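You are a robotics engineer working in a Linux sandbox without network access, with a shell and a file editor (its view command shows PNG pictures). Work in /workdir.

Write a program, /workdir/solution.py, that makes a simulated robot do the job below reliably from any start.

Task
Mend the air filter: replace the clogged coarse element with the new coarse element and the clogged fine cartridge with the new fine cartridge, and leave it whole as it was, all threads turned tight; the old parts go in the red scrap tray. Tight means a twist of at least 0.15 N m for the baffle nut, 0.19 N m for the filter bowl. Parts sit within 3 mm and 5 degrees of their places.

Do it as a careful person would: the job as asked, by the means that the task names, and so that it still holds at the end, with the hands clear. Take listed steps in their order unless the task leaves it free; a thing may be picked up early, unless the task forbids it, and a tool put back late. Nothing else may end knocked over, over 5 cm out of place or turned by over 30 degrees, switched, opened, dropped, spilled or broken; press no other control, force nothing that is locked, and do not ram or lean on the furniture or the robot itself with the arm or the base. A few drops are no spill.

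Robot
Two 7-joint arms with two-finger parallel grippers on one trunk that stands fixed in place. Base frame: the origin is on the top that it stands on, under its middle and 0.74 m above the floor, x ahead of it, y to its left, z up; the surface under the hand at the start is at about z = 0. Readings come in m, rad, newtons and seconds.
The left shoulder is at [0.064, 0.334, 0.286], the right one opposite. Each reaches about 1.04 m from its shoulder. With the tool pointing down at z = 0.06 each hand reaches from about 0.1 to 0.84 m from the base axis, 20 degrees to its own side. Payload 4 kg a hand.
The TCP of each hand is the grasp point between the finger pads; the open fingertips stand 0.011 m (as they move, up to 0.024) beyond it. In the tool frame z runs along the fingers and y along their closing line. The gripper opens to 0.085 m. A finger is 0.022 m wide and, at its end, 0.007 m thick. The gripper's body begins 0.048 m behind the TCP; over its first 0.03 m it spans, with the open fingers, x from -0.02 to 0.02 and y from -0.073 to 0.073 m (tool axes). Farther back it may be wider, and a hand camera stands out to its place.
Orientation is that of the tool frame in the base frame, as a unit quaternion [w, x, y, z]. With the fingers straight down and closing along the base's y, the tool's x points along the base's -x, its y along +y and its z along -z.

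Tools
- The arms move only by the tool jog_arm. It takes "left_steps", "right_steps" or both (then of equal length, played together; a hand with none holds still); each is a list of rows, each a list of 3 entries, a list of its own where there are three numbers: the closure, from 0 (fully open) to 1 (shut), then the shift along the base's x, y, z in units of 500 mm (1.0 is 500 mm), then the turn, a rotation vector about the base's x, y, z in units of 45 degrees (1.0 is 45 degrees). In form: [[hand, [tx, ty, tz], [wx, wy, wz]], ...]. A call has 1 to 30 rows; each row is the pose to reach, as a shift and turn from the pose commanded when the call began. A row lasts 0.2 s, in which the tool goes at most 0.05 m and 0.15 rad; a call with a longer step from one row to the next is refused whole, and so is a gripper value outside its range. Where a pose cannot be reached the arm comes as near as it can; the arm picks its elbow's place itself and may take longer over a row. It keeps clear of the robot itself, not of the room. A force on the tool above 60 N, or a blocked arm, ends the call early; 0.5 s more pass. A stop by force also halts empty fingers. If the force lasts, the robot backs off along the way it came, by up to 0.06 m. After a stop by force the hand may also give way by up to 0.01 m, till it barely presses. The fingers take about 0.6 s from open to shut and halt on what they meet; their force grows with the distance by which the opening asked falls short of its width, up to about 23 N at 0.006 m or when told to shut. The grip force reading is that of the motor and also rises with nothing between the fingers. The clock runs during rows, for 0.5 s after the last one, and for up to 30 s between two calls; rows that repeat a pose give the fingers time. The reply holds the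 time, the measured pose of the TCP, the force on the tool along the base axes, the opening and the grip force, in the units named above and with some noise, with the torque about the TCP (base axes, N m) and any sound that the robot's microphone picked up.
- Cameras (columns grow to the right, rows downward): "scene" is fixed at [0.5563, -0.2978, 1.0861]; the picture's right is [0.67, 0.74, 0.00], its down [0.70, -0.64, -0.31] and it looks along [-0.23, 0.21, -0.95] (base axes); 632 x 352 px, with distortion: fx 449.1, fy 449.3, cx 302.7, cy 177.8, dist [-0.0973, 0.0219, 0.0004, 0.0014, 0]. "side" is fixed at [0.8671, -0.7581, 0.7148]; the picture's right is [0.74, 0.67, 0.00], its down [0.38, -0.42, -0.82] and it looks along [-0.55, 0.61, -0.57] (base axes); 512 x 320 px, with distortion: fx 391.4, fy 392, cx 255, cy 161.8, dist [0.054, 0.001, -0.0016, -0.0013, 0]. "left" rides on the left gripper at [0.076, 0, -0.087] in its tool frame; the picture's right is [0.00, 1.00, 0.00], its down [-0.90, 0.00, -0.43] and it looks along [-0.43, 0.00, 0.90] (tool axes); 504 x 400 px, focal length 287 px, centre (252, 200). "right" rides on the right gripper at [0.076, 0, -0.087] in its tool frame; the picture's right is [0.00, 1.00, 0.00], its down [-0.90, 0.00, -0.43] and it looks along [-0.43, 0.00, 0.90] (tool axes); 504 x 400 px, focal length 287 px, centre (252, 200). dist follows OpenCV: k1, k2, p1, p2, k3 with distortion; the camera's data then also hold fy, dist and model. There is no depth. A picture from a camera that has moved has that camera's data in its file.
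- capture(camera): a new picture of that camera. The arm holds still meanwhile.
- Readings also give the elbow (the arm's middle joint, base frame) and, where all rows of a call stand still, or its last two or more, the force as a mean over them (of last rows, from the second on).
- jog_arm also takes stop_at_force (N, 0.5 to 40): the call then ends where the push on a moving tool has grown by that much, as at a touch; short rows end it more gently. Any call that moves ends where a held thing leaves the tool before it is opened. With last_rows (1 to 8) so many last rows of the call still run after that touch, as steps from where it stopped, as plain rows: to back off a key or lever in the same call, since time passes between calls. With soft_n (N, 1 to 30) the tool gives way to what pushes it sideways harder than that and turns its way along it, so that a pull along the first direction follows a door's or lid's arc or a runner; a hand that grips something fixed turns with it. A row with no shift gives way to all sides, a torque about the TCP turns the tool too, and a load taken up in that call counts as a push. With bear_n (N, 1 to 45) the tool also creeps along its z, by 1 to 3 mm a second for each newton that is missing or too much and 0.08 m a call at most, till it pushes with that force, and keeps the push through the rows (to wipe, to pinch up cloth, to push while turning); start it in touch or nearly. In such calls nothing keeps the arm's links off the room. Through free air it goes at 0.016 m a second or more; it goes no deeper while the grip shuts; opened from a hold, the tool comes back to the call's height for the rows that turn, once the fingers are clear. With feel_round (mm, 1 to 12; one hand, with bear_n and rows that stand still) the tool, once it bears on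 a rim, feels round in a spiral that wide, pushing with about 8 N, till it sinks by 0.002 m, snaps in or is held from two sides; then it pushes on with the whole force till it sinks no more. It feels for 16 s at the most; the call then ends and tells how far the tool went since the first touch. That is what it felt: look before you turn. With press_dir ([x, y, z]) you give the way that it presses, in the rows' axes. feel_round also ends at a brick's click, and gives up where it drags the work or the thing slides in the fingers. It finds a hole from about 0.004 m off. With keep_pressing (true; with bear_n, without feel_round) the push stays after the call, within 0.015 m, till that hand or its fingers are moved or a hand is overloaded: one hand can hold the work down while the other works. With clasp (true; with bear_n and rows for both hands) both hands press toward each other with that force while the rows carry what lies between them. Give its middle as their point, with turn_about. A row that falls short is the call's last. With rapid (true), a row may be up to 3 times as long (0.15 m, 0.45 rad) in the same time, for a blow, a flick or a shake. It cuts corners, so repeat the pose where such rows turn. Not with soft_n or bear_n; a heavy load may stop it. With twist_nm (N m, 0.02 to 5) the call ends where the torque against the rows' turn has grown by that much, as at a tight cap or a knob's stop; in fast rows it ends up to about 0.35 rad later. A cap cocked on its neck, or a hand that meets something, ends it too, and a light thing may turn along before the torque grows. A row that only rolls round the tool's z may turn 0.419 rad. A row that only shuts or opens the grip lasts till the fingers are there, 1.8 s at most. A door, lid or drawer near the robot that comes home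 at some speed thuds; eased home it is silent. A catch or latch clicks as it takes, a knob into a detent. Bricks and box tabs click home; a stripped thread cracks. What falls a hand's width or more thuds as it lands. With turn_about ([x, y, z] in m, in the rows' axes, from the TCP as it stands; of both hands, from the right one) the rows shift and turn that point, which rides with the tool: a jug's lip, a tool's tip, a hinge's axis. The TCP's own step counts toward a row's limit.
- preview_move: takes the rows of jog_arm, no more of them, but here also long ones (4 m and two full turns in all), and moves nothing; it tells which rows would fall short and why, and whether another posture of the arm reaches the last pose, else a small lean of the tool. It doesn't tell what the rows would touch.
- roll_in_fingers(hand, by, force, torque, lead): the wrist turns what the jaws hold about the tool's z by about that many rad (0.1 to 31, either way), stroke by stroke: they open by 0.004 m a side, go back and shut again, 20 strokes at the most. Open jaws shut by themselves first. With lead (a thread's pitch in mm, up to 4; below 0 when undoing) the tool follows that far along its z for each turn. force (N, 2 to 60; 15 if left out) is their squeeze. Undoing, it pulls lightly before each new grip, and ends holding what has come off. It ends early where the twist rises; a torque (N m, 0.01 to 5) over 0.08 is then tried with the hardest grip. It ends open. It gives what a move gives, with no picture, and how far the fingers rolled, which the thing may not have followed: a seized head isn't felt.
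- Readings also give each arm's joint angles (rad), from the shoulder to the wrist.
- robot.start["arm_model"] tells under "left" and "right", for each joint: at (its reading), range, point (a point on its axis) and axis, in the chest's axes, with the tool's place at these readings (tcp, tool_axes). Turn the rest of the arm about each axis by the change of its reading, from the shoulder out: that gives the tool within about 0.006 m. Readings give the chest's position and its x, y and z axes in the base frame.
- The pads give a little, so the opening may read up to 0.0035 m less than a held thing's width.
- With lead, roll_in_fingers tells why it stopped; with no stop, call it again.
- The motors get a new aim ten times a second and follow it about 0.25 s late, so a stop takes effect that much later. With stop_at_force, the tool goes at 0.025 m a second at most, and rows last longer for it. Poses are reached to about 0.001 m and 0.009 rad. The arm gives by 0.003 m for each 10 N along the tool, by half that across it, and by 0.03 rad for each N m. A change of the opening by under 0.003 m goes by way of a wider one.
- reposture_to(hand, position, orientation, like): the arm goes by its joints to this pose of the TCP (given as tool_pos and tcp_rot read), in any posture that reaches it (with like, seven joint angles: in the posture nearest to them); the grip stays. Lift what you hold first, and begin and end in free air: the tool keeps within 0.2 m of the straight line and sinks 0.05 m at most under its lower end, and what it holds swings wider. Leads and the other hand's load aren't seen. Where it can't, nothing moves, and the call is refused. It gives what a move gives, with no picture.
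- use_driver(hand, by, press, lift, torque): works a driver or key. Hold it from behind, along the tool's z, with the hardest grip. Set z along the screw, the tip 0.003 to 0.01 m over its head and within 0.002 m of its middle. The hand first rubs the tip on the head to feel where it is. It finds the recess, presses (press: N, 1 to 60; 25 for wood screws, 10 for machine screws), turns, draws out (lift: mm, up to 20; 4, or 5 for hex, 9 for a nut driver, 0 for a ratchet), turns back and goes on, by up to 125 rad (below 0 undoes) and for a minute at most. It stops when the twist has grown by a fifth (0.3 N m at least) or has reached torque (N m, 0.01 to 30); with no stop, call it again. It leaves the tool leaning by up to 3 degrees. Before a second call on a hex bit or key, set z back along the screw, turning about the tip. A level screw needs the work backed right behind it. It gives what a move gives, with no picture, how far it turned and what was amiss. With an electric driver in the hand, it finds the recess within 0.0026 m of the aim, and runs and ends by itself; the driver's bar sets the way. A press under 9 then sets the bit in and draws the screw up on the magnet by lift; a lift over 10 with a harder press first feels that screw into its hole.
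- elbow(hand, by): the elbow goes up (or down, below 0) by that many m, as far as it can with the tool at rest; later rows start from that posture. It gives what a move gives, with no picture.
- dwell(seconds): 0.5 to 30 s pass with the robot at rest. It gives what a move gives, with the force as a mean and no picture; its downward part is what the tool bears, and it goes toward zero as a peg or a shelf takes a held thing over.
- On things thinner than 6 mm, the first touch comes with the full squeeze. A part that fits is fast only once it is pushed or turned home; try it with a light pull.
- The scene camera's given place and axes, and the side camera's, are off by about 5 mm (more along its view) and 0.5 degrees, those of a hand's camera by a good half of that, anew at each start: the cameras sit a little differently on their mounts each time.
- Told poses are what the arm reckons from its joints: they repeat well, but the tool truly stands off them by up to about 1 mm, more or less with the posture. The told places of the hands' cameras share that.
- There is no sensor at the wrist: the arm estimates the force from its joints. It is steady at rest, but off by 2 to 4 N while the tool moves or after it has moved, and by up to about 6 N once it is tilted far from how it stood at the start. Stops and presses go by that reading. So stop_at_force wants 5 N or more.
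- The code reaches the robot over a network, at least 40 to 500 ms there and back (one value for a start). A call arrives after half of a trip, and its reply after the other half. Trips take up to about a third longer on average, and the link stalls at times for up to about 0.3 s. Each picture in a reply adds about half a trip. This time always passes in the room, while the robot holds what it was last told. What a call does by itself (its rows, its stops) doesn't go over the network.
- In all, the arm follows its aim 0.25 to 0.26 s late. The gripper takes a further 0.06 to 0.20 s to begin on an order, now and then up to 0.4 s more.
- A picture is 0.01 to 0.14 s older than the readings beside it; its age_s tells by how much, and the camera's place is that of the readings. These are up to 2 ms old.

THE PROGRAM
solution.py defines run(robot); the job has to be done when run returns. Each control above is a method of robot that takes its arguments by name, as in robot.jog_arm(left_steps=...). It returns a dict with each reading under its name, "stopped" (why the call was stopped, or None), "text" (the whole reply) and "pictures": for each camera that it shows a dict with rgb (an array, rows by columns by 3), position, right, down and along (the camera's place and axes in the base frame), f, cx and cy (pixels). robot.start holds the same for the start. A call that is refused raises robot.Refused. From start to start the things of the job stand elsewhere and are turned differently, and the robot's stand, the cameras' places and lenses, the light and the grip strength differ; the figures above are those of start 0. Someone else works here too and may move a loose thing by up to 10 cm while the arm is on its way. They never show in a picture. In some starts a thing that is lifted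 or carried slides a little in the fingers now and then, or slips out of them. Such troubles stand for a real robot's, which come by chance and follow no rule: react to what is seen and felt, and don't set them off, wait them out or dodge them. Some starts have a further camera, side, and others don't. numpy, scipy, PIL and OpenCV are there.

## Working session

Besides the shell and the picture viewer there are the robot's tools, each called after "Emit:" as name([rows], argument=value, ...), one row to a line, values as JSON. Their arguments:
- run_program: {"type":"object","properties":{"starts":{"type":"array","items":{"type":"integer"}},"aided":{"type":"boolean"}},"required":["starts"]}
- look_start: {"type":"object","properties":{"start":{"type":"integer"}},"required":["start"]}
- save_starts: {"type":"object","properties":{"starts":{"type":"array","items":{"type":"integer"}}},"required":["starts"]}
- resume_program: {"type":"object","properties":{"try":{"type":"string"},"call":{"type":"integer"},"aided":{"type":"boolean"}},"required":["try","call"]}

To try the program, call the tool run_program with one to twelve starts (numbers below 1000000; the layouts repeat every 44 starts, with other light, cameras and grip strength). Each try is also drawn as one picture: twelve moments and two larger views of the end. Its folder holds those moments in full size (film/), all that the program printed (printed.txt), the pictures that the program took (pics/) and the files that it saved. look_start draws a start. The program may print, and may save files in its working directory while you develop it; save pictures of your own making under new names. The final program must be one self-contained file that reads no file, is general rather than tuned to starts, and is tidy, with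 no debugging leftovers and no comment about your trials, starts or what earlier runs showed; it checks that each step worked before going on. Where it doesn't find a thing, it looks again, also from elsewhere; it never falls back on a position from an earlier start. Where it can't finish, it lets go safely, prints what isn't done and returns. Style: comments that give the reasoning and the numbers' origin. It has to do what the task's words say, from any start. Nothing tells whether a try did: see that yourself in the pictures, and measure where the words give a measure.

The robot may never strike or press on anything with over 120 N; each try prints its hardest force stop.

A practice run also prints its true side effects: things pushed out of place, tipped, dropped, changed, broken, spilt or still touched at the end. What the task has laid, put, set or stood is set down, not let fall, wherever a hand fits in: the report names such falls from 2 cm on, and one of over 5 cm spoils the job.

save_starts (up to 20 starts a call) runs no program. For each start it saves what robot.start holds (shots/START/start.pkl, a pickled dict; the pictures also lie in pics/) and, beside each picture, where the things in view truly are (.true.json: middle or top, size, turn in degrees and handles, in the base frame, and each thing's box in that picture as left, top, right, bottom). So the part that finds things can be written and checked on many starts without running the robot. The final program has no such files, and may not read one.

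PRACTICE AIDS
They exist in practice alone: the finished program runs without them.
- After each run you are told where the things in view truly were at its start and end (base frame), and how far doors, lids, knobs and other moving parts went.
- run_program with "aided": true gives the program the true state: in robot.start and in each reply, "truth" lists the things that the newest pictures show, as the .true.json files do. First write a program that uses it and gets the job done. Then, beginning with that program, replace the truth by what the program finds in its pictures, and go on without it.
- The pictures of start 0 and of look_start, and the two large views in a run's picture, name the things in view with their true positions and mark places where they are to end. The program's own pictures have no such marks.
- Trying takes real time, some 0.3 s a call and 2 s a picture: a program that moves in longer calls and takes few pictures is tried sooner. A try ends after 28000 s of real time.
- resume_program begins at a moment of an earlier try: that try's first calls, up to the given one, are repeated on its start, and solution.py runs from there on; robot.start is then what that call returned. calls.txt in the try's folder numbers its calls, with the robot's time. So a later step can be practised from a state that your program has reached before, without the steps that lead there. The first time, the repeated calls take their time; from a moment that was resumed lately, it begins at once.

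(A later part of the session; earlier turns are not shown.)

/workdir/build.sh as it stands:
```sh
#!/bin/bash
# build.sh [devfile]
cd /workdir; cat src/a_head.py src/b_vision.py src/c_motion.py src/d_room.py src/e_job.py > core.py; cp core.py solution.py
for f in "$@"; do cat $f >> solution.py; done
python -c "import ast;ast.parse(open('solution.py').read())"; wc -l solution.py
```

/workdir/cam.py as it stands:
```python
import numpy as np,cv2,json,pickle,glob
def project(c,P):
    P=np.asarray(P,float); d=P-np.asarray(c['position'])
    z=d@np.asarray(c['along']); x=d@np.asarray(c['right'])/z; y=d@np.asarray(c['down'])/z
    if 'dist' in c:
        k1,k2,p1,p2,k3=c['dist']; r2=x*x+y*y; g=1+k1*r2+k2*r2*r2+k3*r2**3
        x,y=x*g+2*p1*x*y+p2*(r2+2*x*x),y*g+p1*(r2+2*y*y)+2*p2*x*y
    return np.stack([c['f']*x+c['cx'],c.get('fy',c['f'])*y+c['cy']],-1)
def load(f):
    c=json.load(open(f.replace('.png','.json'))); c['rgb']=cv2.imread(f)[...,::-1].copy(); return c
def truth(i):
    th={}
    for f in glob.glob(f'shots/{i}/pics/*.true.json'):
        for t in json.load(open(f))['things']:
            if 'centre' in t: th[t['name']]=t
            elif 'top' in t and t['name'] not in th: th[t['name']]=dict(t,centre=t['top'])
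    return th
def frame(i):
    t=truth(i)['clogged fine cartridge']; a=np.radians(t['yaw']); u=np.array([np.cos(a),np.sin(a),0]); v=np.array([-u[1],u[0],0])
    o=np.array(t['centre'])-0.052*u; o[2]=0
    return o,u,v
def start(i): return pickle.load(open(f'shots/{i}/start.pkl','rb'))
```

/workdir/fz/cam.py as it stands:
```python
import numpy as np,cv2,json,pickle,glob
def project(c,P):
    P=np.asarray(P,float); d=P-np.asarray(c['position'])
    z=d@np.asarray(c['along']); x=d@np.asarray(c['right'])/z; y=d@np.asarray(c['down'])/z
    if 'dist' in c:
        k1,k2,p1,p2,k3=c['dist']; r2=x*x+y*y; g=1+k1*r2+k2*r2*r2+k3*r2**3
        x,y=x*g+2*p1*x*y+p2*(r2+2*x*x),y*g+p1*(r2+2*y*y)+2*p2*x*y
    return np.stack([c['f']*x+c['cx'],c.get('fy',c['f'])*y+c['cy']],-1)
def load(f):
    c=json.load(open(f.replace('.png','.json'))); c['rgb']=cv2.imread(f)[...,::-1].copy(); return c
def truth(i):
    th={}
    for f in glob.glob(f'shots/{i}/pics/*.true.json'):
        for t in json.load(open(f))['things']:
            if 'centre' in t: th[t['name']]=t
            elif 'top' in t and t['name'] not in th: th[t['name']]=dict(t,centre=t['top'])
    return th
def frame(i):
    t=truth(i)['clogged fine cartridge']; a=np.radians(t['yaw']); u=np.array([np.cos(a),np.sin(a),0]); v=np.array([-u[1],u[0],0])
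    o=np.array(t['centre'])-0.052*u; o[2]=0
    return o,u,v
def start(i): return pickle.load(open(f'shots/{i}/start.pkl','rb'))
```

```bash
cd /workdir && sed -n 1,360p src/e_job.py
```

```text
# ----------------------------------------------------------------------------------------- job

class Job:
    def __init__(self, robot):
        self.robot = robot
        readings = dict(robot.start)
        self.arms = [Arm(robot, side, readings) for side in ("left", "right")]
        self.trunk = MAST + [item for arm in self.arms for item in column(arm.chain)]
        self.room = Room()
        self.planner = Planner(self.room, self.arms)
        self.fixed = [name for name in ("scene", "side") if name in robot.start["pictures"]]
        self.offsets = {}       # corrections to the told places of the fixed cameras
        self.surveys = 0        # how often the whole bench has been looked over

    # ---- seeing

    def view(self, camera, picture):
        view = View(picture)
        view.position += self.offsets.get(camera, 0)
        balls = [np.column_stack([np.linspace(one, other, 30), np.full(30, radius)])
                 for one, other, radius in self.trunk]
        for arm in self.arms:
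            on_hand = arm.on_hand()
            centres, radii = arm_balls(arm.chain, arm.joints, on_hand)
            centres[0, :len(on_hand)] = on_hand[:, :3] @ arm.rot.T + arm.pos
            own = np.column_stack([centres[0], radii])
            # A hand's camera sees its load and fingers, corners and all, but not what it is on.
            if camera == arm.side:
                own = own[:len(on_hand)][on_hand[:, 2] > -0.08] * (1, 1, 1, 1.55)
            balls.append(own)
        balls = np.vstack(balls)
        view.hide_robot(balls[:, :3], balls[:, 3])
        return view

    def capture(self, camera):
        return self.view(camera, self.robot.capture(camera=camera)["pictures"][camera])

    def look(self, camera):
        view = self.capture(camera)
        self.room.hide_decoys(view)
        self.room.note_bin(view)
        return view

    def survey(self):
        """Finds the filter, and then the room around it."""
        room = self.room
        for _ in range(5):
            # Each further look is from elsewhere: drawn in high up and turned, the arms show more.
            for arm in self.arms if self.surveys else ():
                ahead = (0.2 + 0.05 * ((self.surveys - 1) % 5), 0, 0)
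                self.move_high(arm, at_height(arm.chain.points[1], 0.42) + ahead, self.surveys - 1)
            self.surveys += 1
            views = {name: self.capture(name) for name in self.robot.start["pictures"]}
            plate = find_plate(views.values())
            if plate is not None:
                room.set_plate(plate)
                return self.map_room(views)
        raise Setback("the filter is nowhere to be seen")

    def map_room(self, views):
        """Lines the fixed cameras up with the plate, and finds all else that these views show."""
        room = self.room
        for name in self.fixed:
            fit = fit_plate(views[name], room.plate)
            if fit is not None:
                shift = at_height(room.plate - fit, 0)
                views[name].position += shift
                self.offsets[name] = self.offsets.get(name, 0) + shift
        if room.leaflet is None:    # the first sight is the best; later the arms are in the way
            room.leaflet = find_leaflet(views.values(), room.plate)
        for view in views.values():
            room.hide_decoys(view)
            room.note_bench(view)
        for view in views.values():
            room.note_bin(view)
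        self.spot_tray(views.values())
        for part in (room.new_cartridge, room.new_element):     # green is the surer colour
            self.spot_part(part, views.values(), near=part.place != "lost")

    def spot_tray(self, views):
        room, tray = self.room, max(map(find_tray, views), key=lambda result: result[0])[1]
        if tray is None:
            return False
        for part in room.parts:
            if part.place == "tray" and room.tray is not None:      # it goes along with the tray
                part.foot = part.foot + at_height(tray - room.tray, 0)
        room.tray = tray
        return True

    def fits(self, part, view, near):
        """Yields scored poses (score, foot, axis) that a loose part may have in this view."""
        room, kind, shown = self.room, part.kind, view.sight
        ground, fits = room.hide_lookalikes(view, part), []
        for k, piece in enumerate(kind.shape):
            seeds = [seed for level in (HOUSING_TOP, 0.0)
                     for seed in part_seeds(view, ground, part, piece, room.raster(level))
                     if abs(room.floor(seed) - level) < 0.01
                     and (part.fallen or not room.within(room.plate, PLATE, seed))]
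            if near:
                last = part.anchors[k]
                seeds = [last] + [seed for seed in seeds if 0.012 < apart(seed, last) < 0.14]
            seeds = [at_height(seed, room.floor(seed)) for seed in seeds[:16]]
            fits += find_part(view, ground, part, piece, seeds)
        view.sight = shown
        fixtures = room.filter_body() + [rod(*item) for item in self.trunk]
        for score, foot, axis in fits:
            fit = replace(part, foot=foot, axis=axis)
            if (gaps(fixtures, fit.middle, 0) < min(kind.radius, kind.height / 2) - 0.008
                    or not room.on_bench(fit.middle) or room.under_leaflet(fit.anchors).any()):
                continue
            # From some sides a standing and a lying part look alike; then it stays as it was.
            score -= (0.03 if part.fallen or part.misses else 0.15) * (fit.lying != part.lying)
            score -= 0.2 * sum(np.linalg.norm(fit.middle - miss) < 0.03 for miss in part.misses)
            if part.foot is not None:   # less evidence will do where it is expected
                moved = apart(fit.anchors, part.anchors).min()
                score += 0.18 * near * ramp(moved, 0.045, 0.025) - 0.08 * moved
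            yield score, foot, axis

    def spot_part(self, part, views, near=False):
        """Looks for a loose part all over the bench, or only near its last place."""
        fits = [(*fit, view) for view in views for fit in self.fits(part, view, near)]
        score, foot, axis, view = max(fits, key=lambda fit: fit[0], default=(0, None, None, None))
        if score < 0.6:
            return False
        same = axis @ part.axis
        part.foot, part.axis = foot, axis
        if part is self.room.new_cartridge:
            sense = find_foot(view, part)
            part.sure = bool(sense or (part.sure and abs(same) > 0.8 and part.place != "lost"))
            if (sense or same) < 0:
                part.turn_over()
        part.place = "tray" if self.room.in_tray(part.middle) else "bench"
        return True

    def inspect(self, part):
        """Goes for a close look at a part, and for another if its ends could not be told apart.

        Tells whether the part is about where it should be. If not, it is lost.
        """
        for _ in range(3):
            arm = self.visit(self.planner.close_views(part))
            if arm and not self.spot_part(part, [self.look(arm.side)], near=True):
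                part.lose()
                return False
            if part.sure or not arm:
                break
        part.sure = True        # a wrong guess will show once it stands
        return True

    def tour(self, around):
        """Yields ever new views: first from where the cameras are, then of what is still unseen."""
        room, cells = self.room, self.room.cells
        interest = room.on_bench(cells) / (1 + (apart(cells, around) / 0.2) ** 2)
        interest[gaps(self.planner.solids(self.arms[0]), cells + 0.075 * UP, 0) < 0] *= 0.1
        arm, from_afar = min(self.arms, key=lambda arm: np.linalg.norm(arm.pos - around)), 0.0
        for count in range(12):
            for camera in ([arm.side] if arm else []) + (self.fixed if count % 2 == 0 else []):
                view = self.look(camera)
                yield view
                seen = view.read(view.colours["bench"] * view.open, cells)
                if camera in self.fixed:
                    from_afar = np.maximum(from_afar, seen)
                else:
                    interest *= 1 - 0.7 * seen
            arm = self.visit(self.planner.viewpoints(interest * (1 - 0.7 * from_afar)))
            if arm:
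                interest[in_field(arm.pos[None], arm.rot[None], cells)[0]] *= 0.4

    def seek(self, part):
        """Searches the bench for a part. What seems to be it from afar is checked from close by."""
        last = replace(part)
        for view in self.tour(self.room.coarse.centre if part.foot is None else part.foot):
            while self.spot_part(part, [view]):
                if not self.inspect(part):
                    part.foot, part.axis = last.foot, last.axis
                elif part.upright and apart(part.foot, part.station.centre) < 0.012:
                    self.room.seat(part)
                    raise Setback(f"the {part.name} has fallen onto its place")
                else:
                    return
        if part.fallen and not part.elusive:
            self.room.seat(part)    # it would be hard to see there, so the hand will feel for it
        part.misses.clear()
        part.elusive = True
        raise Setback(f"the {part.name} is nowhere to be seen")

    def seek_tray(self):
        room = self.room
        if not any(self.spot_tray([view]) for view in self.tour(room.fine.centre)):
            raise Setback("the scrap tray is nowhere to be seen")

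    # ---- moving

    def go(self, arm, goal, pos, rot):
        """Takes an arm to a posture by a free way. Tells whether there was one."""
        solids = self.planner.solids(arm) + self.planner.other(arm).solids()
        on_hand = arm.on_hand()
        path = route(arm.chain, arm.joints, goal, on_hand,
                     lambda joints: np.minimum(*arm.clearance(joints, on_hand, solids)),
                     arm.part is not None)
        if path:
            arm.drive(path, pos, rot, solids)
        return bool(path)

    def move_high(self, arm, pos, yaw):
        rot = hand_rotation(yaw + np.array([0, np.pi]))
        postures, cost = self.planner.rate(arm, pos, rot, 0.0, arm.on_hand(), ())
        k = np.argmin(cost)
        if np.isfinite(cost[k]):
            self.go(arm, postures[k, 0], pos, rot[k])

    def raise_hand(self, arm):
        if arm.pos[2] < 0.29:
            self.move_high(arm, at_height(arm.pos, 0.3), np.arctan2(-arm.rot[0, 1], arm.rot[1, 1]))

    def make_way(self, arm, postures):
        """Has the other arm stand clear of this one's way through the postures."""
        other = self.planner.other(arm)
        way = np.vstack([np.linspace(one, two, 4) for one, two in zip(postures, postures[1:])])
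        tcp, _, points, _ = arm.chain.forward(way)
        needed = [solid for k in range(len(way)) for solid in (
            rod(points[k, 1], points[k, 3], 0.06), rod(points[k, 3], points[k, 5], 0.055),
            rod(points[k, 5], tcp[k], 0.1))]
        barred = []     # rests at about the same bearing are barred by the same things
        for goal in self.planner.rests(other, needed):
            if all(abs(goal[0] - bearing) > 0.5 for bearing in barred):
                if self.go(other, goal, *(item[0] for item in other.chain.forward(goal)[:2])):
                    return
                barred.append(goal[0])
        if barred:
            self.raise_hand(other)

    def travel(self, reach):
        """Brings the hand to above a reach."""
        arm = reach.arm
        shift, turn = np.linalg.norm(arm.pos - reach.above), np.linalg.norm(arm.rot - reach.rot)
        near = shift + 0.1 * turn < 0.03
        if not near:
            self.make_way(arm, [arm.joints, *reach.postures])
        self.planner.failed.append(reach)       # till it is proved otherwise
        if not self.go(arm, reach.postures[0], reach.above, reach.rot):
            if not near:
                raise Setback(f"the {arm.side} arm has no free way to {reach.above.round(2)}")
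            arm.glide(reach.above, reach.rot)
        self.planner.failed.pop()

    def visit(self, reaches):
        """Goes to one of the first of these reaches, and tells with which arm."""
        for reach in reaches[:20:4]:
            with suppress(Setback):
                self.approach(reach)
                return reach.arm
        return None

    def approach(self, reach):
        """Brings the empty hand to above a reach, with the fingers set for it."""
        if abs(reach.arm.opening - reach.opening) > 0.003:
            reach.arm.open(reach.opening)
        self.travel(reach)

    def descend(self, reach):
        arm = reach.arm
        arm.way_out = unit(reach.lift)
        if arm.feel_to(reach.pos, 10) and arm.feel_to(reach.pos, 10):
            self.planner.failed.append(reach)
            raise Setback(f"something is under the {arm.side} hand at {arm.pos.round(3)}")
        if not arm.arrive():
            arm.glide(reach.pos, reach.rot)

    def lower(self, arm, height):
        """Lowers the load till it touches, and tells how far above the expected height that is.

        An early stop may be the force reading's own error, so it is tried once more, harder.
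        """
        for force in (6, 9):
            if not arm.probe(height - 0.012, force):
                raise Setback(f"nothing bears the {arm.part.name} where it should")
            if arm.pos[2] < height + 0.002:
                break
        return arm.pos[2] - height

    def let_go(self, reach):
        reach.arm.open(reach.opening)
        reach.arm.glide(at_height(reach.arm.pos, reach.above[2]))

    # ---- loose parts

    def look_around(self, reach, skip=None):
        """Looks down from above a reach, since what is near it may have been moved meanwhile."""
        view = self.look(reach.arm.side)
        for part in self.room.parts:
            if (part is not skip and part.place in ("bench", "tray") and view.misses(part)
                    and apart(part.foot, reach.pos) < 0.2):
                self.spot_part(part, [view])
        return view

    def set_down(self, arm, plan):
        """Sets the load down where the plan has it after a look from above."""
        room, part, looks = self.room, arm.part, []
        for _ in range(6):
            reach = plan()
            if not reach:
                break
            self.travel(reach)
            if any(apart(reach.pos, pos) < 0.05 for pos in looks):
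                return self.touch_down(reach)
            looks, view = looks + [reach.pos], self.look_around(reach)
            if room.in_tray(reach.pos):
                self.check_tray(view)
            else:
                room.note_clutter(view, arm.foot)
        raise Setback(f"there is no place for the {part.name}")

    def check_tray(self, view):
        if not (self.spot_tray([view]) or self.spot_tray([self.look(name) for name in self.fixed])):
            self.room.tray = None
            raise Setback("the scrap tray has gone")

    def touch_down(self, reach):
        room, arm, part = self.room, reach.arm, reach.arm.part
        if self.lower(arm, reach.pos[2]) > MOST_SLIDE:
            room.taken.append(arm.foot)
            raise Setback(f"something is under the {part.name}")
        part.foot, part.axis = room.landing(part.kind, arm.foot, arm.rot @ arm.hold[1])
        part.place = "tray" if room.in_tray(part.middle) else "bench"
        self.let_go(reach)

    def put_aside(self, arm, taker=None):
        part, taker = arm.part, taker or arm.part.station.arm
        self.set_down(arm, lambda: self.planner.aside(arm, part, arm.hold, taker))

    def grasp(self, part, reach):
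        """Takes a part and lifts it.

        A grip centres a standing part only along the closing line, so if the hand can roll there, a
        second grip follows across the first; after it the part's axis is the tool's.
        """
        arm = reach.arm
        self.descend(reach)
        try:
            arm.shut(part)
        except Setback:
            part.misses.append(part.middle)
            raise
        if reach.turn:
            for sense in (1,) if abs(reach.turn) > 1.4 else (1, -1, 1):
                arm.regrip(part, reach.pos, sense * reach.turn)
            part.foot = at_height(arm.pos, part.foot[2])
        arm.carry(part)
        shift = self.planner.unhooking(arm)
        if shift.any():
            arm.feel_to(reach.pos + shift + 0.002 * UP, 15)
        arm.glide(reach.pos + shift + 0.06 * arm.way_out)

    def make_room(self, part):
        """Moves the nearest loose neighbour away from a part. Tells whether there was one."""
        room, shifting = self.room, self.planner.shifting
        away = {other: apart(other.middle, part.middle)
                for other in room.parts if other is not part and other.place == "bench"}
```

```bash
cd /workdir && sed -n 360,720p src/e_job.py; cat t_fm2.py; cat dev_noside.py
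```

```text
                for other in room.parts if other is not part and other.place == "bench"}
        for other in sorted(away, key=away.get):
            if away[other] < 0.14 and shifting(other, other.station.arm):
                part.crowded = True
                arm = self.fetch(other, lambda *job: (shifting(*job), True), other.station.arm)
                self.put_aside(arm)
                return True
        return False

    def fetch(self, part, plan, taker):
        """Gets a loose part into a hand as the plan wants it, if need be after moving it first."""
        looks = []      # the reaches that were planned when it was seen from close by
        for _ in range(24):
            if part.lying and not part.sure:
                self.inspect(part)
            if part.place == "lost":
                self.seek(part)
            reach, last = plan(part, taker)
            if not reach and part.place == "bench" and self.make_room(part):
                continue
            if not reach:
                part.lose()
                raise Setback(f"no hand can get at the {part.name}")
            self.approach(reach)
            # It may have been moved at any time, so the hand looks once more when it has got there.
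            if len(looks) > 2 or (looks and looks[-1].arm is reach.arm
                                  and np.linalg.norm(looks[-1].pos - reach.pos) < 0.03):
                self.grasp(part, reach)
                if last:
                    return reach.arm
                self.put_aside(reach.arm, taker)
                looks = []
            else:
                view = self.look_around(reach, part)
                seen = view.shows(part) and self.spot_part(part, [view], near=True)
                looks = looks + [reach] if seen or self.inspect(part) else []
        raise Setback(f"the {part.name} could not be picked up")

    # ---- the filter

    def at_filter(self, part, sense):
        reach = self.planner.at_filter(part, part.station.arm, sense)
        if not reach:
            self.choose_arms()
            self.room.doubt_plate()
            raise Setback(f"there is no room to work at the {part.name}")
        return reach

    def choose_arms(self):
        """Each filter gets the arm that has most room at it; one arm for both saves making way."""
        room, costs = self.room, {}
        for arm, bowl in itertools.product(self.arms, (room.coarse_bowl, room.fine_bowl)):
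            reach = self.planner.at_filter(bowl, arm, 1)
            cost, out = reach.cost if reach else 99, apart(bowl.station.centre, arm.chain.points[0])
            costs[arm, bowl.station] = cost + 2 * ramp(out, 0.3, 0.22) + out
        room.coarse.arm, room.fine.arm = min(
            itertools.product(self.arms, repeat=2),
            key=lambda pair: (costs[pair[0], room.coarse] + costs[pair[1], room.fine]
                              + 5 * (pair[0] is not pair[1])))

    def check_plate(self):
        """Refines the filter's pose with a hand camera. Tells whether this look settles it."""
        room, planner = self.room, self.planner
        self.choose_arms()
        reach = planner.at_filter(room.coarse_bowl, room.coarse.arm, 1)
        # The rough map may leave no room right above the filter; then a look from aside is first.
        above = reach and self.visit([reach])
        arm = above or self.visit(planner.close_views(room.coarse_bowl))
        views = {name: self.capture(name) for name in self.fixed + [arm.side]} if arm else {}
        axis = find_plug(views[arm.side], room.coarse.centre) if arm else None
        if axis is None:
            room.doubt_plate()
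            planner.failed += [reach] if above else []
            raise Setback("the filter does not show from close by")
        # From here the plate's ends are hidden, so it gives only the direction.
        plate = fit_plate(views[arm.side], room.plate)
        yaw = (room.plate if plate is None else plate)[2]
        plate = axis + spin(yaw) @ (STATION_OFFSET, 0, yaw)
        swapped = nut_vote(views[arm.side], plate) < -0.1
        if swapped:
            room.extent, room.leaflet = -room.extent[::-1], None
        room.set_plate(plate + [0, 0, np.pi * swapped])
        self.map_room(views)
        return above and not swapped

    def prepare(self):
        """Sees everything that the job needs before the filter is opened."""
        room = self.room
        if room.plate is None:
            self.survey()
        for _ in range(3):
            if self.check_plate():
                break
        if room.tray is None:
            self.seek_tray()
        for part in (room.new_cartridge, room.new_element):
            if part.place == "lost":
                self.seek(part)

    def feel_axis(self, part, reach):
        """Finds a filter's axis by touch: a grip on a fixed part draws the hand onto its middle.

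        One grip tells the place along its closing line, so two that cross tell all of it.
        """
        room, arm, station = self.room, reach.arm, part.station
        lines, places = [arm.rot[:2, 1]], [arm.rot[:2, 1] @ arm.pos[:2]]
        for sense in (1, -1) * 3:
            arm.regrip(part, reach.pos, sense * min(reach.turn, np.pi / 2))
            lines, places = [lines[-1], arm.rot[:2, 1]], [places[-1], arm.rot[:2, 1] @ arm.pos[:2]]
            before, reach.pos = reach.pos, at_height(np.linalg.solve(lines, places), reach.pos[2])
            if sense < 0 and np.linalg.norm(reach.pos - before) < 0.001:
                break
        if not room.coarse.felt:    # the whole plate was seen off by as much
            room.set_plate(room.plate + at_height(reach.pos - station.centre, 0))
        room.set_station(station, reach.pos)
        station.felt = True

    def unscrew(self, part, reach):
        """Turns stroke by stroke till the part follows a light pull."""
        arm, kind = reach.arm, part.kind
        lead = kind.pitch * reach.turn / TURN
        pos, rows = reach.pos + np.clip(part.rise, 0, kind.travel) * UP, []
        for _ in range(int(1.5 * kind.travel / lead) + 2):
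            part.rise += lead
            end = reach.pos + np.clip(part.rise, 0, kind.travel) * UP
            rows += arm.rolling(pos, reach.rot, reach.turn, end[2] - pos[2])
            # Pulled 3 mm, the arm gives and the part feels 10 N if the thread still holds.
            arm.send(rows + [(1.0, end + 0.003 * UP, rows[-1][2])] * 2)
            arm.check_grip(part)
            if arm.pos[2] > end[2] + 0.0016:
                return
            pos, rows = end, arm.regripping(kind, end, -reach.turn)
        raise Setback(f"the {part.name} does not come off its thread")

    def take_off(self, part):
        """Takes a part off the filter and lifts it clear."""
        reach, kind, station = self.at_filter(part, 1), part.kind, part.station
        arm = reach.arm
        self.approach(reach)
        try:
            self.descend(replace(reach, pos=reach.pos + np.clip(part.rise, 0, kind.travel) * UP))
            arm.shut(part)
        except Setback:
            if part.fallen:
                part.lose()
            self.room.doubt_plate()
            raise
        part.fallen = False
        if not station.felt:
            self.feel_axis(part, reach)
        if kind.pitch:
            self.unscrew(part, reach)
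        part.foot = arm.pos - kind.grip * UP
        arm.carry(part)
        if arm.probe(reach.above[2], 20) and arm.probe(reach.above[2], 20):
            arm.part = None
            self.room.seat(part)
            raise Setback(f"the {part.name} is stuck")
        arm.arrive()
        return arm

    def insert(self, part, reach):
        """Lowers a held part onto its stud, spigot or neck, feeling round if it meets the rim."""
        arm, kind = reach.arm, part.kind
        self.travel(reach)
        home = kind.seat + kind.travel + arm.pos[2] - arm.foot[2]
        before, above = np.inf, self.lower(arm, home)
        while above > MOST_SLIDE or (kind.pitch and not self.start_thread(part, reach)):
            if above > before - 0.003:      # feeling round has brought it no lower
                raise Setback(f"the {part.name} does not go onto its place")
            # The spiral leaves a push to one side, which the next stop at a touch takes off.
            arm.press(10, feel_round=5)
            before, above = above, self.lower(arm, home)

    def start_thread(self, part, reach):
        """Makes the first stroke, slowly and with a light push. Tells whether the thread took."""
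        arm, kind = reach.arm, part.kind
        # The hand goes round the filter's axis, since the part may be off the middle of the pads.
        centre, pos = part.station.centre, at_height(arm.foot, arm.pos[2] - 0.0015)
        lead = kind.pitch * reach.turn / TURN
        arm.send([(1.0, centre + spin(share * reach.turn) @ (pos - centre) + share * lead * UP,
                   spin(share * reach.turn) @ reach.rot) for share in np.linspace(0, 1, 22)])
        height, (pos, rot) = arm.pos[2], arm.aim
        arm.send([(1.0, at_height(pos, height + 0.003), rot)] * 2)
        if arm.pos[2] > height + 0.0016:
            arm.send(arm.rolling(*arm.aim, -reach.turn))
            return False
        arm.send([(1.0, at_height(pos, height), rot)])
        part.rise = kind.travel + lead
        return True

    def tighten(self, part, reach, twist):
        """Tells whether the part stands this twist. The hand ends open."""
        arm, angle = reach.arm, min(0.7, abs(reach.turn) / 2)
        midway = spin(reach.turn / 2) @ reach.rot
        arm.regrip(part, reach.pos + max(part.rise, 0) * UP, arm.roll_to(midway))
        tight = arm.call("roll_in_fingers", "rose to the torque", hand=arm.side, by=angle, force=60,
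                         torque=twist)
        arm.open(part.kind.width + 0.01)
        part.rise -= 0 if tight else part.kind.pitch * angle / TURN
        return tight

    def screw_home(self, part, reach):
        """Turns stroke by stroke till the twist rises, then tightens."""
        arm, kind = reach.arm, part.kind
        lead = kind.pitch * reach.turn / TURN
        # The first grip may be one in which the part has slid, so the fingers open where they are.
        arm.open(kind.width + 0.01)
        while part.rise > -0.4 * kind.travel:
            pos = reach.pos + max(part.rise, 0) * UP
            arm.regrip(part, pos, arm.roll_to(reach.rot))
            stroke = arm.rolling(pos, arm.aim[1], reach.turn, max(lead, -max(part.rise, 0)))
            stopped = arm.send(stroke, "torque grew", twist_nm=0.25)
            part.rise -= kind.pitch * arm.roll_to(reach.rot) / TURN
            if (stopped or part.rise < 0) and self.tighten(part, reach, kind.twists[0]):
                break
        else:       # it must be home by now, so the fingers are too weak for the twist aimed at
            if not any(self.tighten(part, reach, twist) for twist in kind.twists[1:]):
                raise Setback(f"the {part.name} does not get tight")
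        if part.rise > 0.35 * kind.travel:
            raise Setback(f"the {part.name} jammed before it was home")

    # ---- the steps

    def remove(self, part):
        """Takes a part off and stands it on the bench."""
        if self.room.plate is None:
            self.prepare()
        if part.place == "filter":
            self.put_aside(self.take_off(part))
        elif part.place == "lost":
            self.seek(part)

    def scrap(self, part):
        """Takes a clogged part off and puts it in the tray, with the other arm if it is too far."""
        planner, tray = self.planner, self.room.tray
        # An arm has most freedom about 0.45 m from its column.
        taker = min(self.arms, key=lambda arm: abs(apart(tray, arm.chain.points[0]) - 0.45))
        arm = self.take_off(part) if part.place == "filter" else None
        if arm and not planner.in_tray(arm, part, arm.hold):
            self.put_aside(arm, taker)
        if part.place == "lost":
            self.seek(part)
        fallen_in = part.place == "tray"
        try:
            if part.place != "hand":
                arm = self.fetch(part, planner.for_scrapping, taker)
        except Setback:
            if not (fallen_in and part.fallen and self.room.in_tray(part.middle)):
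                raise
            part.place = "tray"     # it stays as it fell, since the fingers do not fit in beside it
            return self.recover()
        self.set_down(arm, lambda: planner.in_tray(arm, part, arm.hold))
        view = self.look(arm.side)
        if not self.spot_part(part, [view], near=True) and view.misses(part):
            part.lose()
        if part.place != "tray":
            raise Setback(f"the {part.name} is not in the tray")

    def fit(self, part):
        """Puts a part on the filter and turns it tight. One that a setback left there is redone."""
        arm, kind = part.station.arm, part.kind
        if part.place == "filter":
            self.take_off(part)
        else:
            self.fetch(part, self.planner.for_fitting, arm)
        reach = self.at_filter(part, -1)
        self.insert(part, reach)
        if not kind.pitch:      # if an insert were still not home, its nut or bowl would not take
            arm.press(15)
        arm.part = None
        self.room.seat(part)
        if kind.pitch:
            self.screw_home(part, reach)
        self.let_go(reach)

    def recover(self):
        """After a setback: hands up, loads on the bench, and nothing taken for granted."""
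        for arm in self.arms:
            part = arm.part
            if arm.lost_load:
                arm.part, part.place, part.foot, part.fallen = None, "lost", arm.foot, True
                if apart(part.foot, part.station.centre) < 0.01:
                    self.room.seat(part)        # it has most likely fallen straight onto its place
                self.robot.dwell(seconds=2)     # it may roll for a while
            if not arm.part and arm.closure == 1:
                arm.open(max(arm.opening + 0.016, 0.05))
            if arm.pos[2] < 0.2:
                arm.back_out(min(0.09, 0.21 - arm.pos[2]))
            if arm.part:
                self.put_aside(arm)
        if self.room.plate is not None and self.room.tray is None:
            self.seek_tray()

    def withdraw(self):
        """Takes the hands well clear of everything."""
        with suppress(Setback):
            self.recover()
        for arm in self.arms:
            if arm.part:    # there is no good place for it, so it goes onto whatever is below
                arm.probe(arm.pos[2] - arm.foot[2], 8)
                arm.open(arm.opening + 0.016)
                arm.back_out(0.09)
            self.raise_hand(arm)

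    def attempt(self, step, *arguments):
        """Runs a step till it works, twelve times at the most."""
        self.planner.failed.clear()
        for count in range(12):
            try:
                if count:
                    self.recover()
                step(*arguments)
                return True
            except Setback as setback:
                print(f"Setback: {setback}")
        return False

    def run(self):
        room = self.room
        # Assembly follows the leaflet: element, nut, cartridge, bowls.
        steps = [("find the filter, the tray and the new parts", self.prepare),
                 ("take off the coarse filter's bowl", self.remove, room.coarse_bowl),
                 ("take off the baffle nut", self.remove, room.nut),
                 ("put the clogged element in the tray", self.scrap, room.old_element),
                 ("fit the new element", self.fit, room.new_element),
                 ("tighten the baffle nut", self.fit, room.nut),
                 ("take off the fine filter's bowl", self.remove, room.fine_bowl),
                 ("put the clogged cartridge in the tray", self.scrap, room.old_cartridge),
                 ("fit the new cartridge", self.fit, room.new_cartridge),
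                 ("tighten the fine filter's bowl", self.fit, room.fine_bowl),
                 ("tighten the coarse filter's bowl", self.fit, room.coarse_bowl)]
        while steps and self.attempt(*steps[0][1:]):
            steps.pop(0)
        self.attempt(self.withdraw)
        if steps:
            print("Not done: " + "; ".join(step[0] for step in steps) + ".")
        else:
            print("Both inserts are replaced, all threads are tight, the old parts are scrapped.")


def run(robot):
    Job(robot).run()
import t_fm
from t_fm import *
_i=R.__init__
def init(s,i): _i(s,i); del s.start['pictures']['side']
R.__init__=init
import re
ids=sorted(int(d.split('/')[1]) for d in glob.glob('shots/*') if d.split('/')[1].isdigit())
n=0
with multiprocessing.Pool(2) as P:
    for l in P.imap(one,ids):
        n+=1
        if 'NOT SEEN' in l: print(l); continue
        err=[abs(float(x)) for x in re.search(r'err \[(.*?)\]',l).group(1).split()]
        parts=eval(re.search(r'parts (\[.*?\])',l).group(1))
        if max(err[:2])>22 or err[2]>4 or 'leaf None' in l or 'tray None' in l or any(p and p>35 for p in parts): print(re.sub(' +',' ',l)[:150])
print(n)
_run0 = run
def run(robot):
    global find_plate
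    start = dict(robot.start); start["pictures"] = {k: v for k, v in start["pictures"].items() if k != "side"}
    class NoSide:
        def __getattr__(s, n): return start if n == "start" else getattr(robot, n)
    real, left = find_plate, [int(start["pictures"]["scene"]["rgb"][100:110, 100:110].sum()) % 4]
    print("blind surveys", left[0])
    def blind(views):
        left[0] -= 1
        return real(views) if left[0] < 0 else None
    find_plate = blind
    _run0(NoSide())
```

```bash
cd /workdir && cat > dev_noside0.py <<'EOF'
_run0 = run
def run(robot):
    start = dict(robot.start); start["pictures"] = {k: v for k, v in start["pictures"].items() if k != "side"}
    class NoSide:
        def __getattr__(s, n): return start if n == "start" else getattr(robot, n)
    _run0(NoSide())
EOF
./build.sh dev_log.py dev_noside0.py; cat t_fm.py | head -60; python t_fm2.py
```

```text
2412 solution.py
"""first map on saved starts"""
import os; os.environ['OMP_NUM_THREADS']='1'; os.environ['OPENBLAS_NUM_THREADS']='1'
import cam,core,numpy as np,glob,sys,multiprocessing
from core import *
cv2.setNumThreads(1)
np.set_printoptions(precision=2,suppress=True)
class Moved(Exception): pass
class R:
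    Refused=Moved
    def __init__(s,i): s.start=cam.start(i)
    def capture(s,camera): return {'pictures':{camera:s.start['pictures'][camera]}}
    def __getattr__(s,n): raise KeyError('moved')
def one(i):
    job=Job(R(i)); r=job.room
    try: job.survey()
    except KeyError: return '%d (%d) PLATE NOT SEEN'%(i,i%44)
    o,u,v=cam.frame(i%44); T=cam.truth(i%44)
    err=np.r_[1000*(r.plate[:2]-o[:2]),np.degrees((r.plate[2]-np.arctan2(u[1],u[0])+np.pi)%TURN-np.pi)].round()
    job.choose_arms()
    c=[job.planner.at_filter(b,b.station.arm,1) for b in (r.coarse_bowl,r.fine_bowl)]
    e=[round(1000*float(apart(p.middle,np.array(T[n]['centre'])))) if p.place!='lost' and n in T else None for p,n in ((r.new_element,'new coarse element'),(r.new_cartridge,'new fine cartridge'))]
    lf=None if r.leaflet is None else np.r_[r.local(r.plate,at_height(r.leaflet,0))[:2],(r.leaflet[2]-r.plate[2]+np.pi)%TURN-np.pi]
    bn=None if r.bin is None else r.local(r.plate,at_height(r.bin,0))[:2]
    tr=None if r.tray is None else r.local(r.plate,at_height(r.tray,0))[:2]
    return '%d (%d) err %s %s cost %s parts %s leaf %s bin %s %.2f tray %s ext %s'%(i,i%44,err,r.coarse.arm.side[0]+r.fine.arm.side[0],[x and round(float(x.cost),1) for x in c],e,lf,bn,r.bin_score,tr,r.extent.ravel())
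if __name__=='__main__':
    with multiprocessing.Pool(2) as P:
        for l in P.imap(one,eval(sys.argv[1])): print(l,flush=True)
15 (15) err [6. 1. 1.] rr cost [1.5, 1.5] parts [407, 4] leaf [-0.09 0.2 0.06] bin [-0.45 0.39] 1.00 tray [0.26 0. ] ext [-0.6 -0.32 0.6 0.52]
22 (22) err [-6. -2. 0.] rr cost [1.5, 1.5] parts [600, 4] leaf [0.05 0.19 0.15] bin None 0.20 tray [0.26 0. ] ext [-0.59 -0.32 0.6 0.53]
11104 (16) err [-6. -5. 1.] ll cost [5.1, 1.4] parts [14, 10] leaf [-0.13 0.19 -0.12] bin [-0.45 0.41] 0.57 tray None ext [-0.6 -0.32 0.59 0.52]
12352 (32) err [-14. 6. -0.] ll cost [1.4, 1.7] parts [13, 16] leaf [-0.03 0.24 -0.39] bin [-0.46 0.42] 0.68 tray None ext [-0.6 -0.31 0.59 0.55]
101
```

Emit:
run_program(starts=[15,22])

```text
start 15: the program ran to its end; ended at 818 s after 281 calls; force stops 0; side effects: none; picture: runs/064_start15/film.png
truly, at the start (base frame, m): new coarse element middle [0.229, 0.331, 0.017], turned 14.0 degrees; new fine cartridge middle [0.097, 0.096, 0.028], turned -141.0 degrees; baffle nut middle [0.2, 0.132, 0.102], turned -90.0 degrees; filter bowl middle [0.2, 0.132, 0.109], turned -90.0 degrees; filter bowl middle [0.2, 0.028, 0.109], turned -90.0 degrees; clogged coarse element middle [0.2, 0.132, 0.079], turned -90.0 degrees; clogged fine cartridge middle [0.2, 0.028, 0.09], turned -90.0 degrees; red scrap tray top [0.205, -0.18, 0.004], turned -90.0 degrees; filter leaflet middle [0.499, 0.182, 0.133], turned -86.0 degrees; parts bin middle [0.6, 0.54, 0.063], turned -87.0 degrees; red scrap tray middle [0.205, -0.18, 0.018], turned -90.0 degrees
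truly, at the end (base frame, m): new coarse element middle [0.2, 0.132, 0.079], turned 49.0 degrees; new fine cartridge middle [0.2, 0.028, 0.09], turned -129.0 degrees; baffle nut middle [0.2, 0.132, 0.102], turned -19.0 degrees; filter bowl middle [0.2, 0.132, 0.109], turned -103.0 degrees; filter bowl middle [0.2, 0.028, 0.109], turned 23.0 degrees; clogged coarse element middle [0.225, -0.142, 0.021], turned -169.0 degrees; clogged fine cartridge middle [0.201, -0.203, 0.032], turned -146.0 degrees; red scrap tray top [0.205, -0.18, 0.004], turned -90.0 degrees; filter leaflet middle [0.499, 0.182, 0.133], turned -86.0 degrees; red scrap tray middle [0.205, -0.18, 0.018], turned -90.0 degrees
Both inserts are replaced, all threads are tight, the old parts are scrapped.
t 818 calls 281

start 22: the program ran to its end; ended at 781 s after 276 calls; force stops 0; side effects: none; picture: runs/064_start22/film.png
truly, at the start (base frame, m): new coarse element middle [0.118, -0.24, 0.017], turned -98.0 degrees; new fine cartridge middle [0.306, -0.238, 0.028], turned 155.0 degrees; baffle nut middle [0.318, -0.1, 0.102], turned 0.0 degrees; filter bowl middle [0.318, -0.1, 0.109], turned 0.0 degrees; filter bowl middle [0.422, -0.1, 0.109], turned 0.0 degrees; clogged coarse element middle [0.318, -0.1, 0.079], turned 0.0 degrees; clogged fine cartridge middle [0.422, -0.1, 0.09], turned 0.0 degrees; red scrap tray top [0.63, -0.095, 0.004], turned 0.0 degrees; filter leaflet middle [0.402, 0.186, 0.133], turned 8.0 degrees
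truly, at the end (base frame, m): new coarse element middle [0.317, -0.101, 0.079], turned -90.0 degrees; new fine cartridge middle [0.423, -0.1, 0.09], turned 155.0 degrees; baffle nut middle [0.318, -0.1, 0.102], turned 8.0 degrees; filter bowl middle [0.318, -0.1, 0.109], turned 94.0 degrees; filter bowl middle [0.422, -0.1, 0.109], turned 101.0 degrees; clogged coarse element middle [0.613, -0.098, 0.021], turned -11.0 degrees; clogged fine cartridge middle [0.671, -0.098, 0.032], turned -90.0 degrees; red scrap tray top [0.63, -0.095, 0.004], turned 0.0 degrees; filter leaflet middle [0.402, 0.186, 0.133], turned 8.0 degrees; red scrap tray middle [0.63, -0.095, 0.018], turned 0.0 degrees
Both inserts are replaced, all threads are tight, the old parts are scrapped.
t 781 calls 276
```

```bash
cd /workdir && ./build.sh && cp solution.py cand_065.py && rm -rf src_v11 && cp -r src src_v11 && awk 'length>100' solution.py | wc -l && tail -5 solution.py && grep -n "open(\|import \|truth\|print(" solution.py | grep -v "arm.open\|def open\|self.open" ; python -m pyflakes solution.py 2>/dev/null
```

```text
2347 solution.py
0
            print("Both inserts are replaced, all threads are tight, the old parts are scrapped.")


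def run(robot):
    Job(robot).run()
7:import itertools
8:from contextlib import suppress
9:from dataclasses import dataclass, field, replace
11:import cv2
12:import numpy as np
13:from scipy.sparse.csgraph import dijkstra
14:from scipy.spatial.transform import Rotation
2320:                print(f"Setback: {setback}")
2341:            print("Not done: " + "; ".join(step[0] for step in steps) + ".")
2343:            print("Both inserts are replaced, all threads are tight, the old parts are scrapped.")
```

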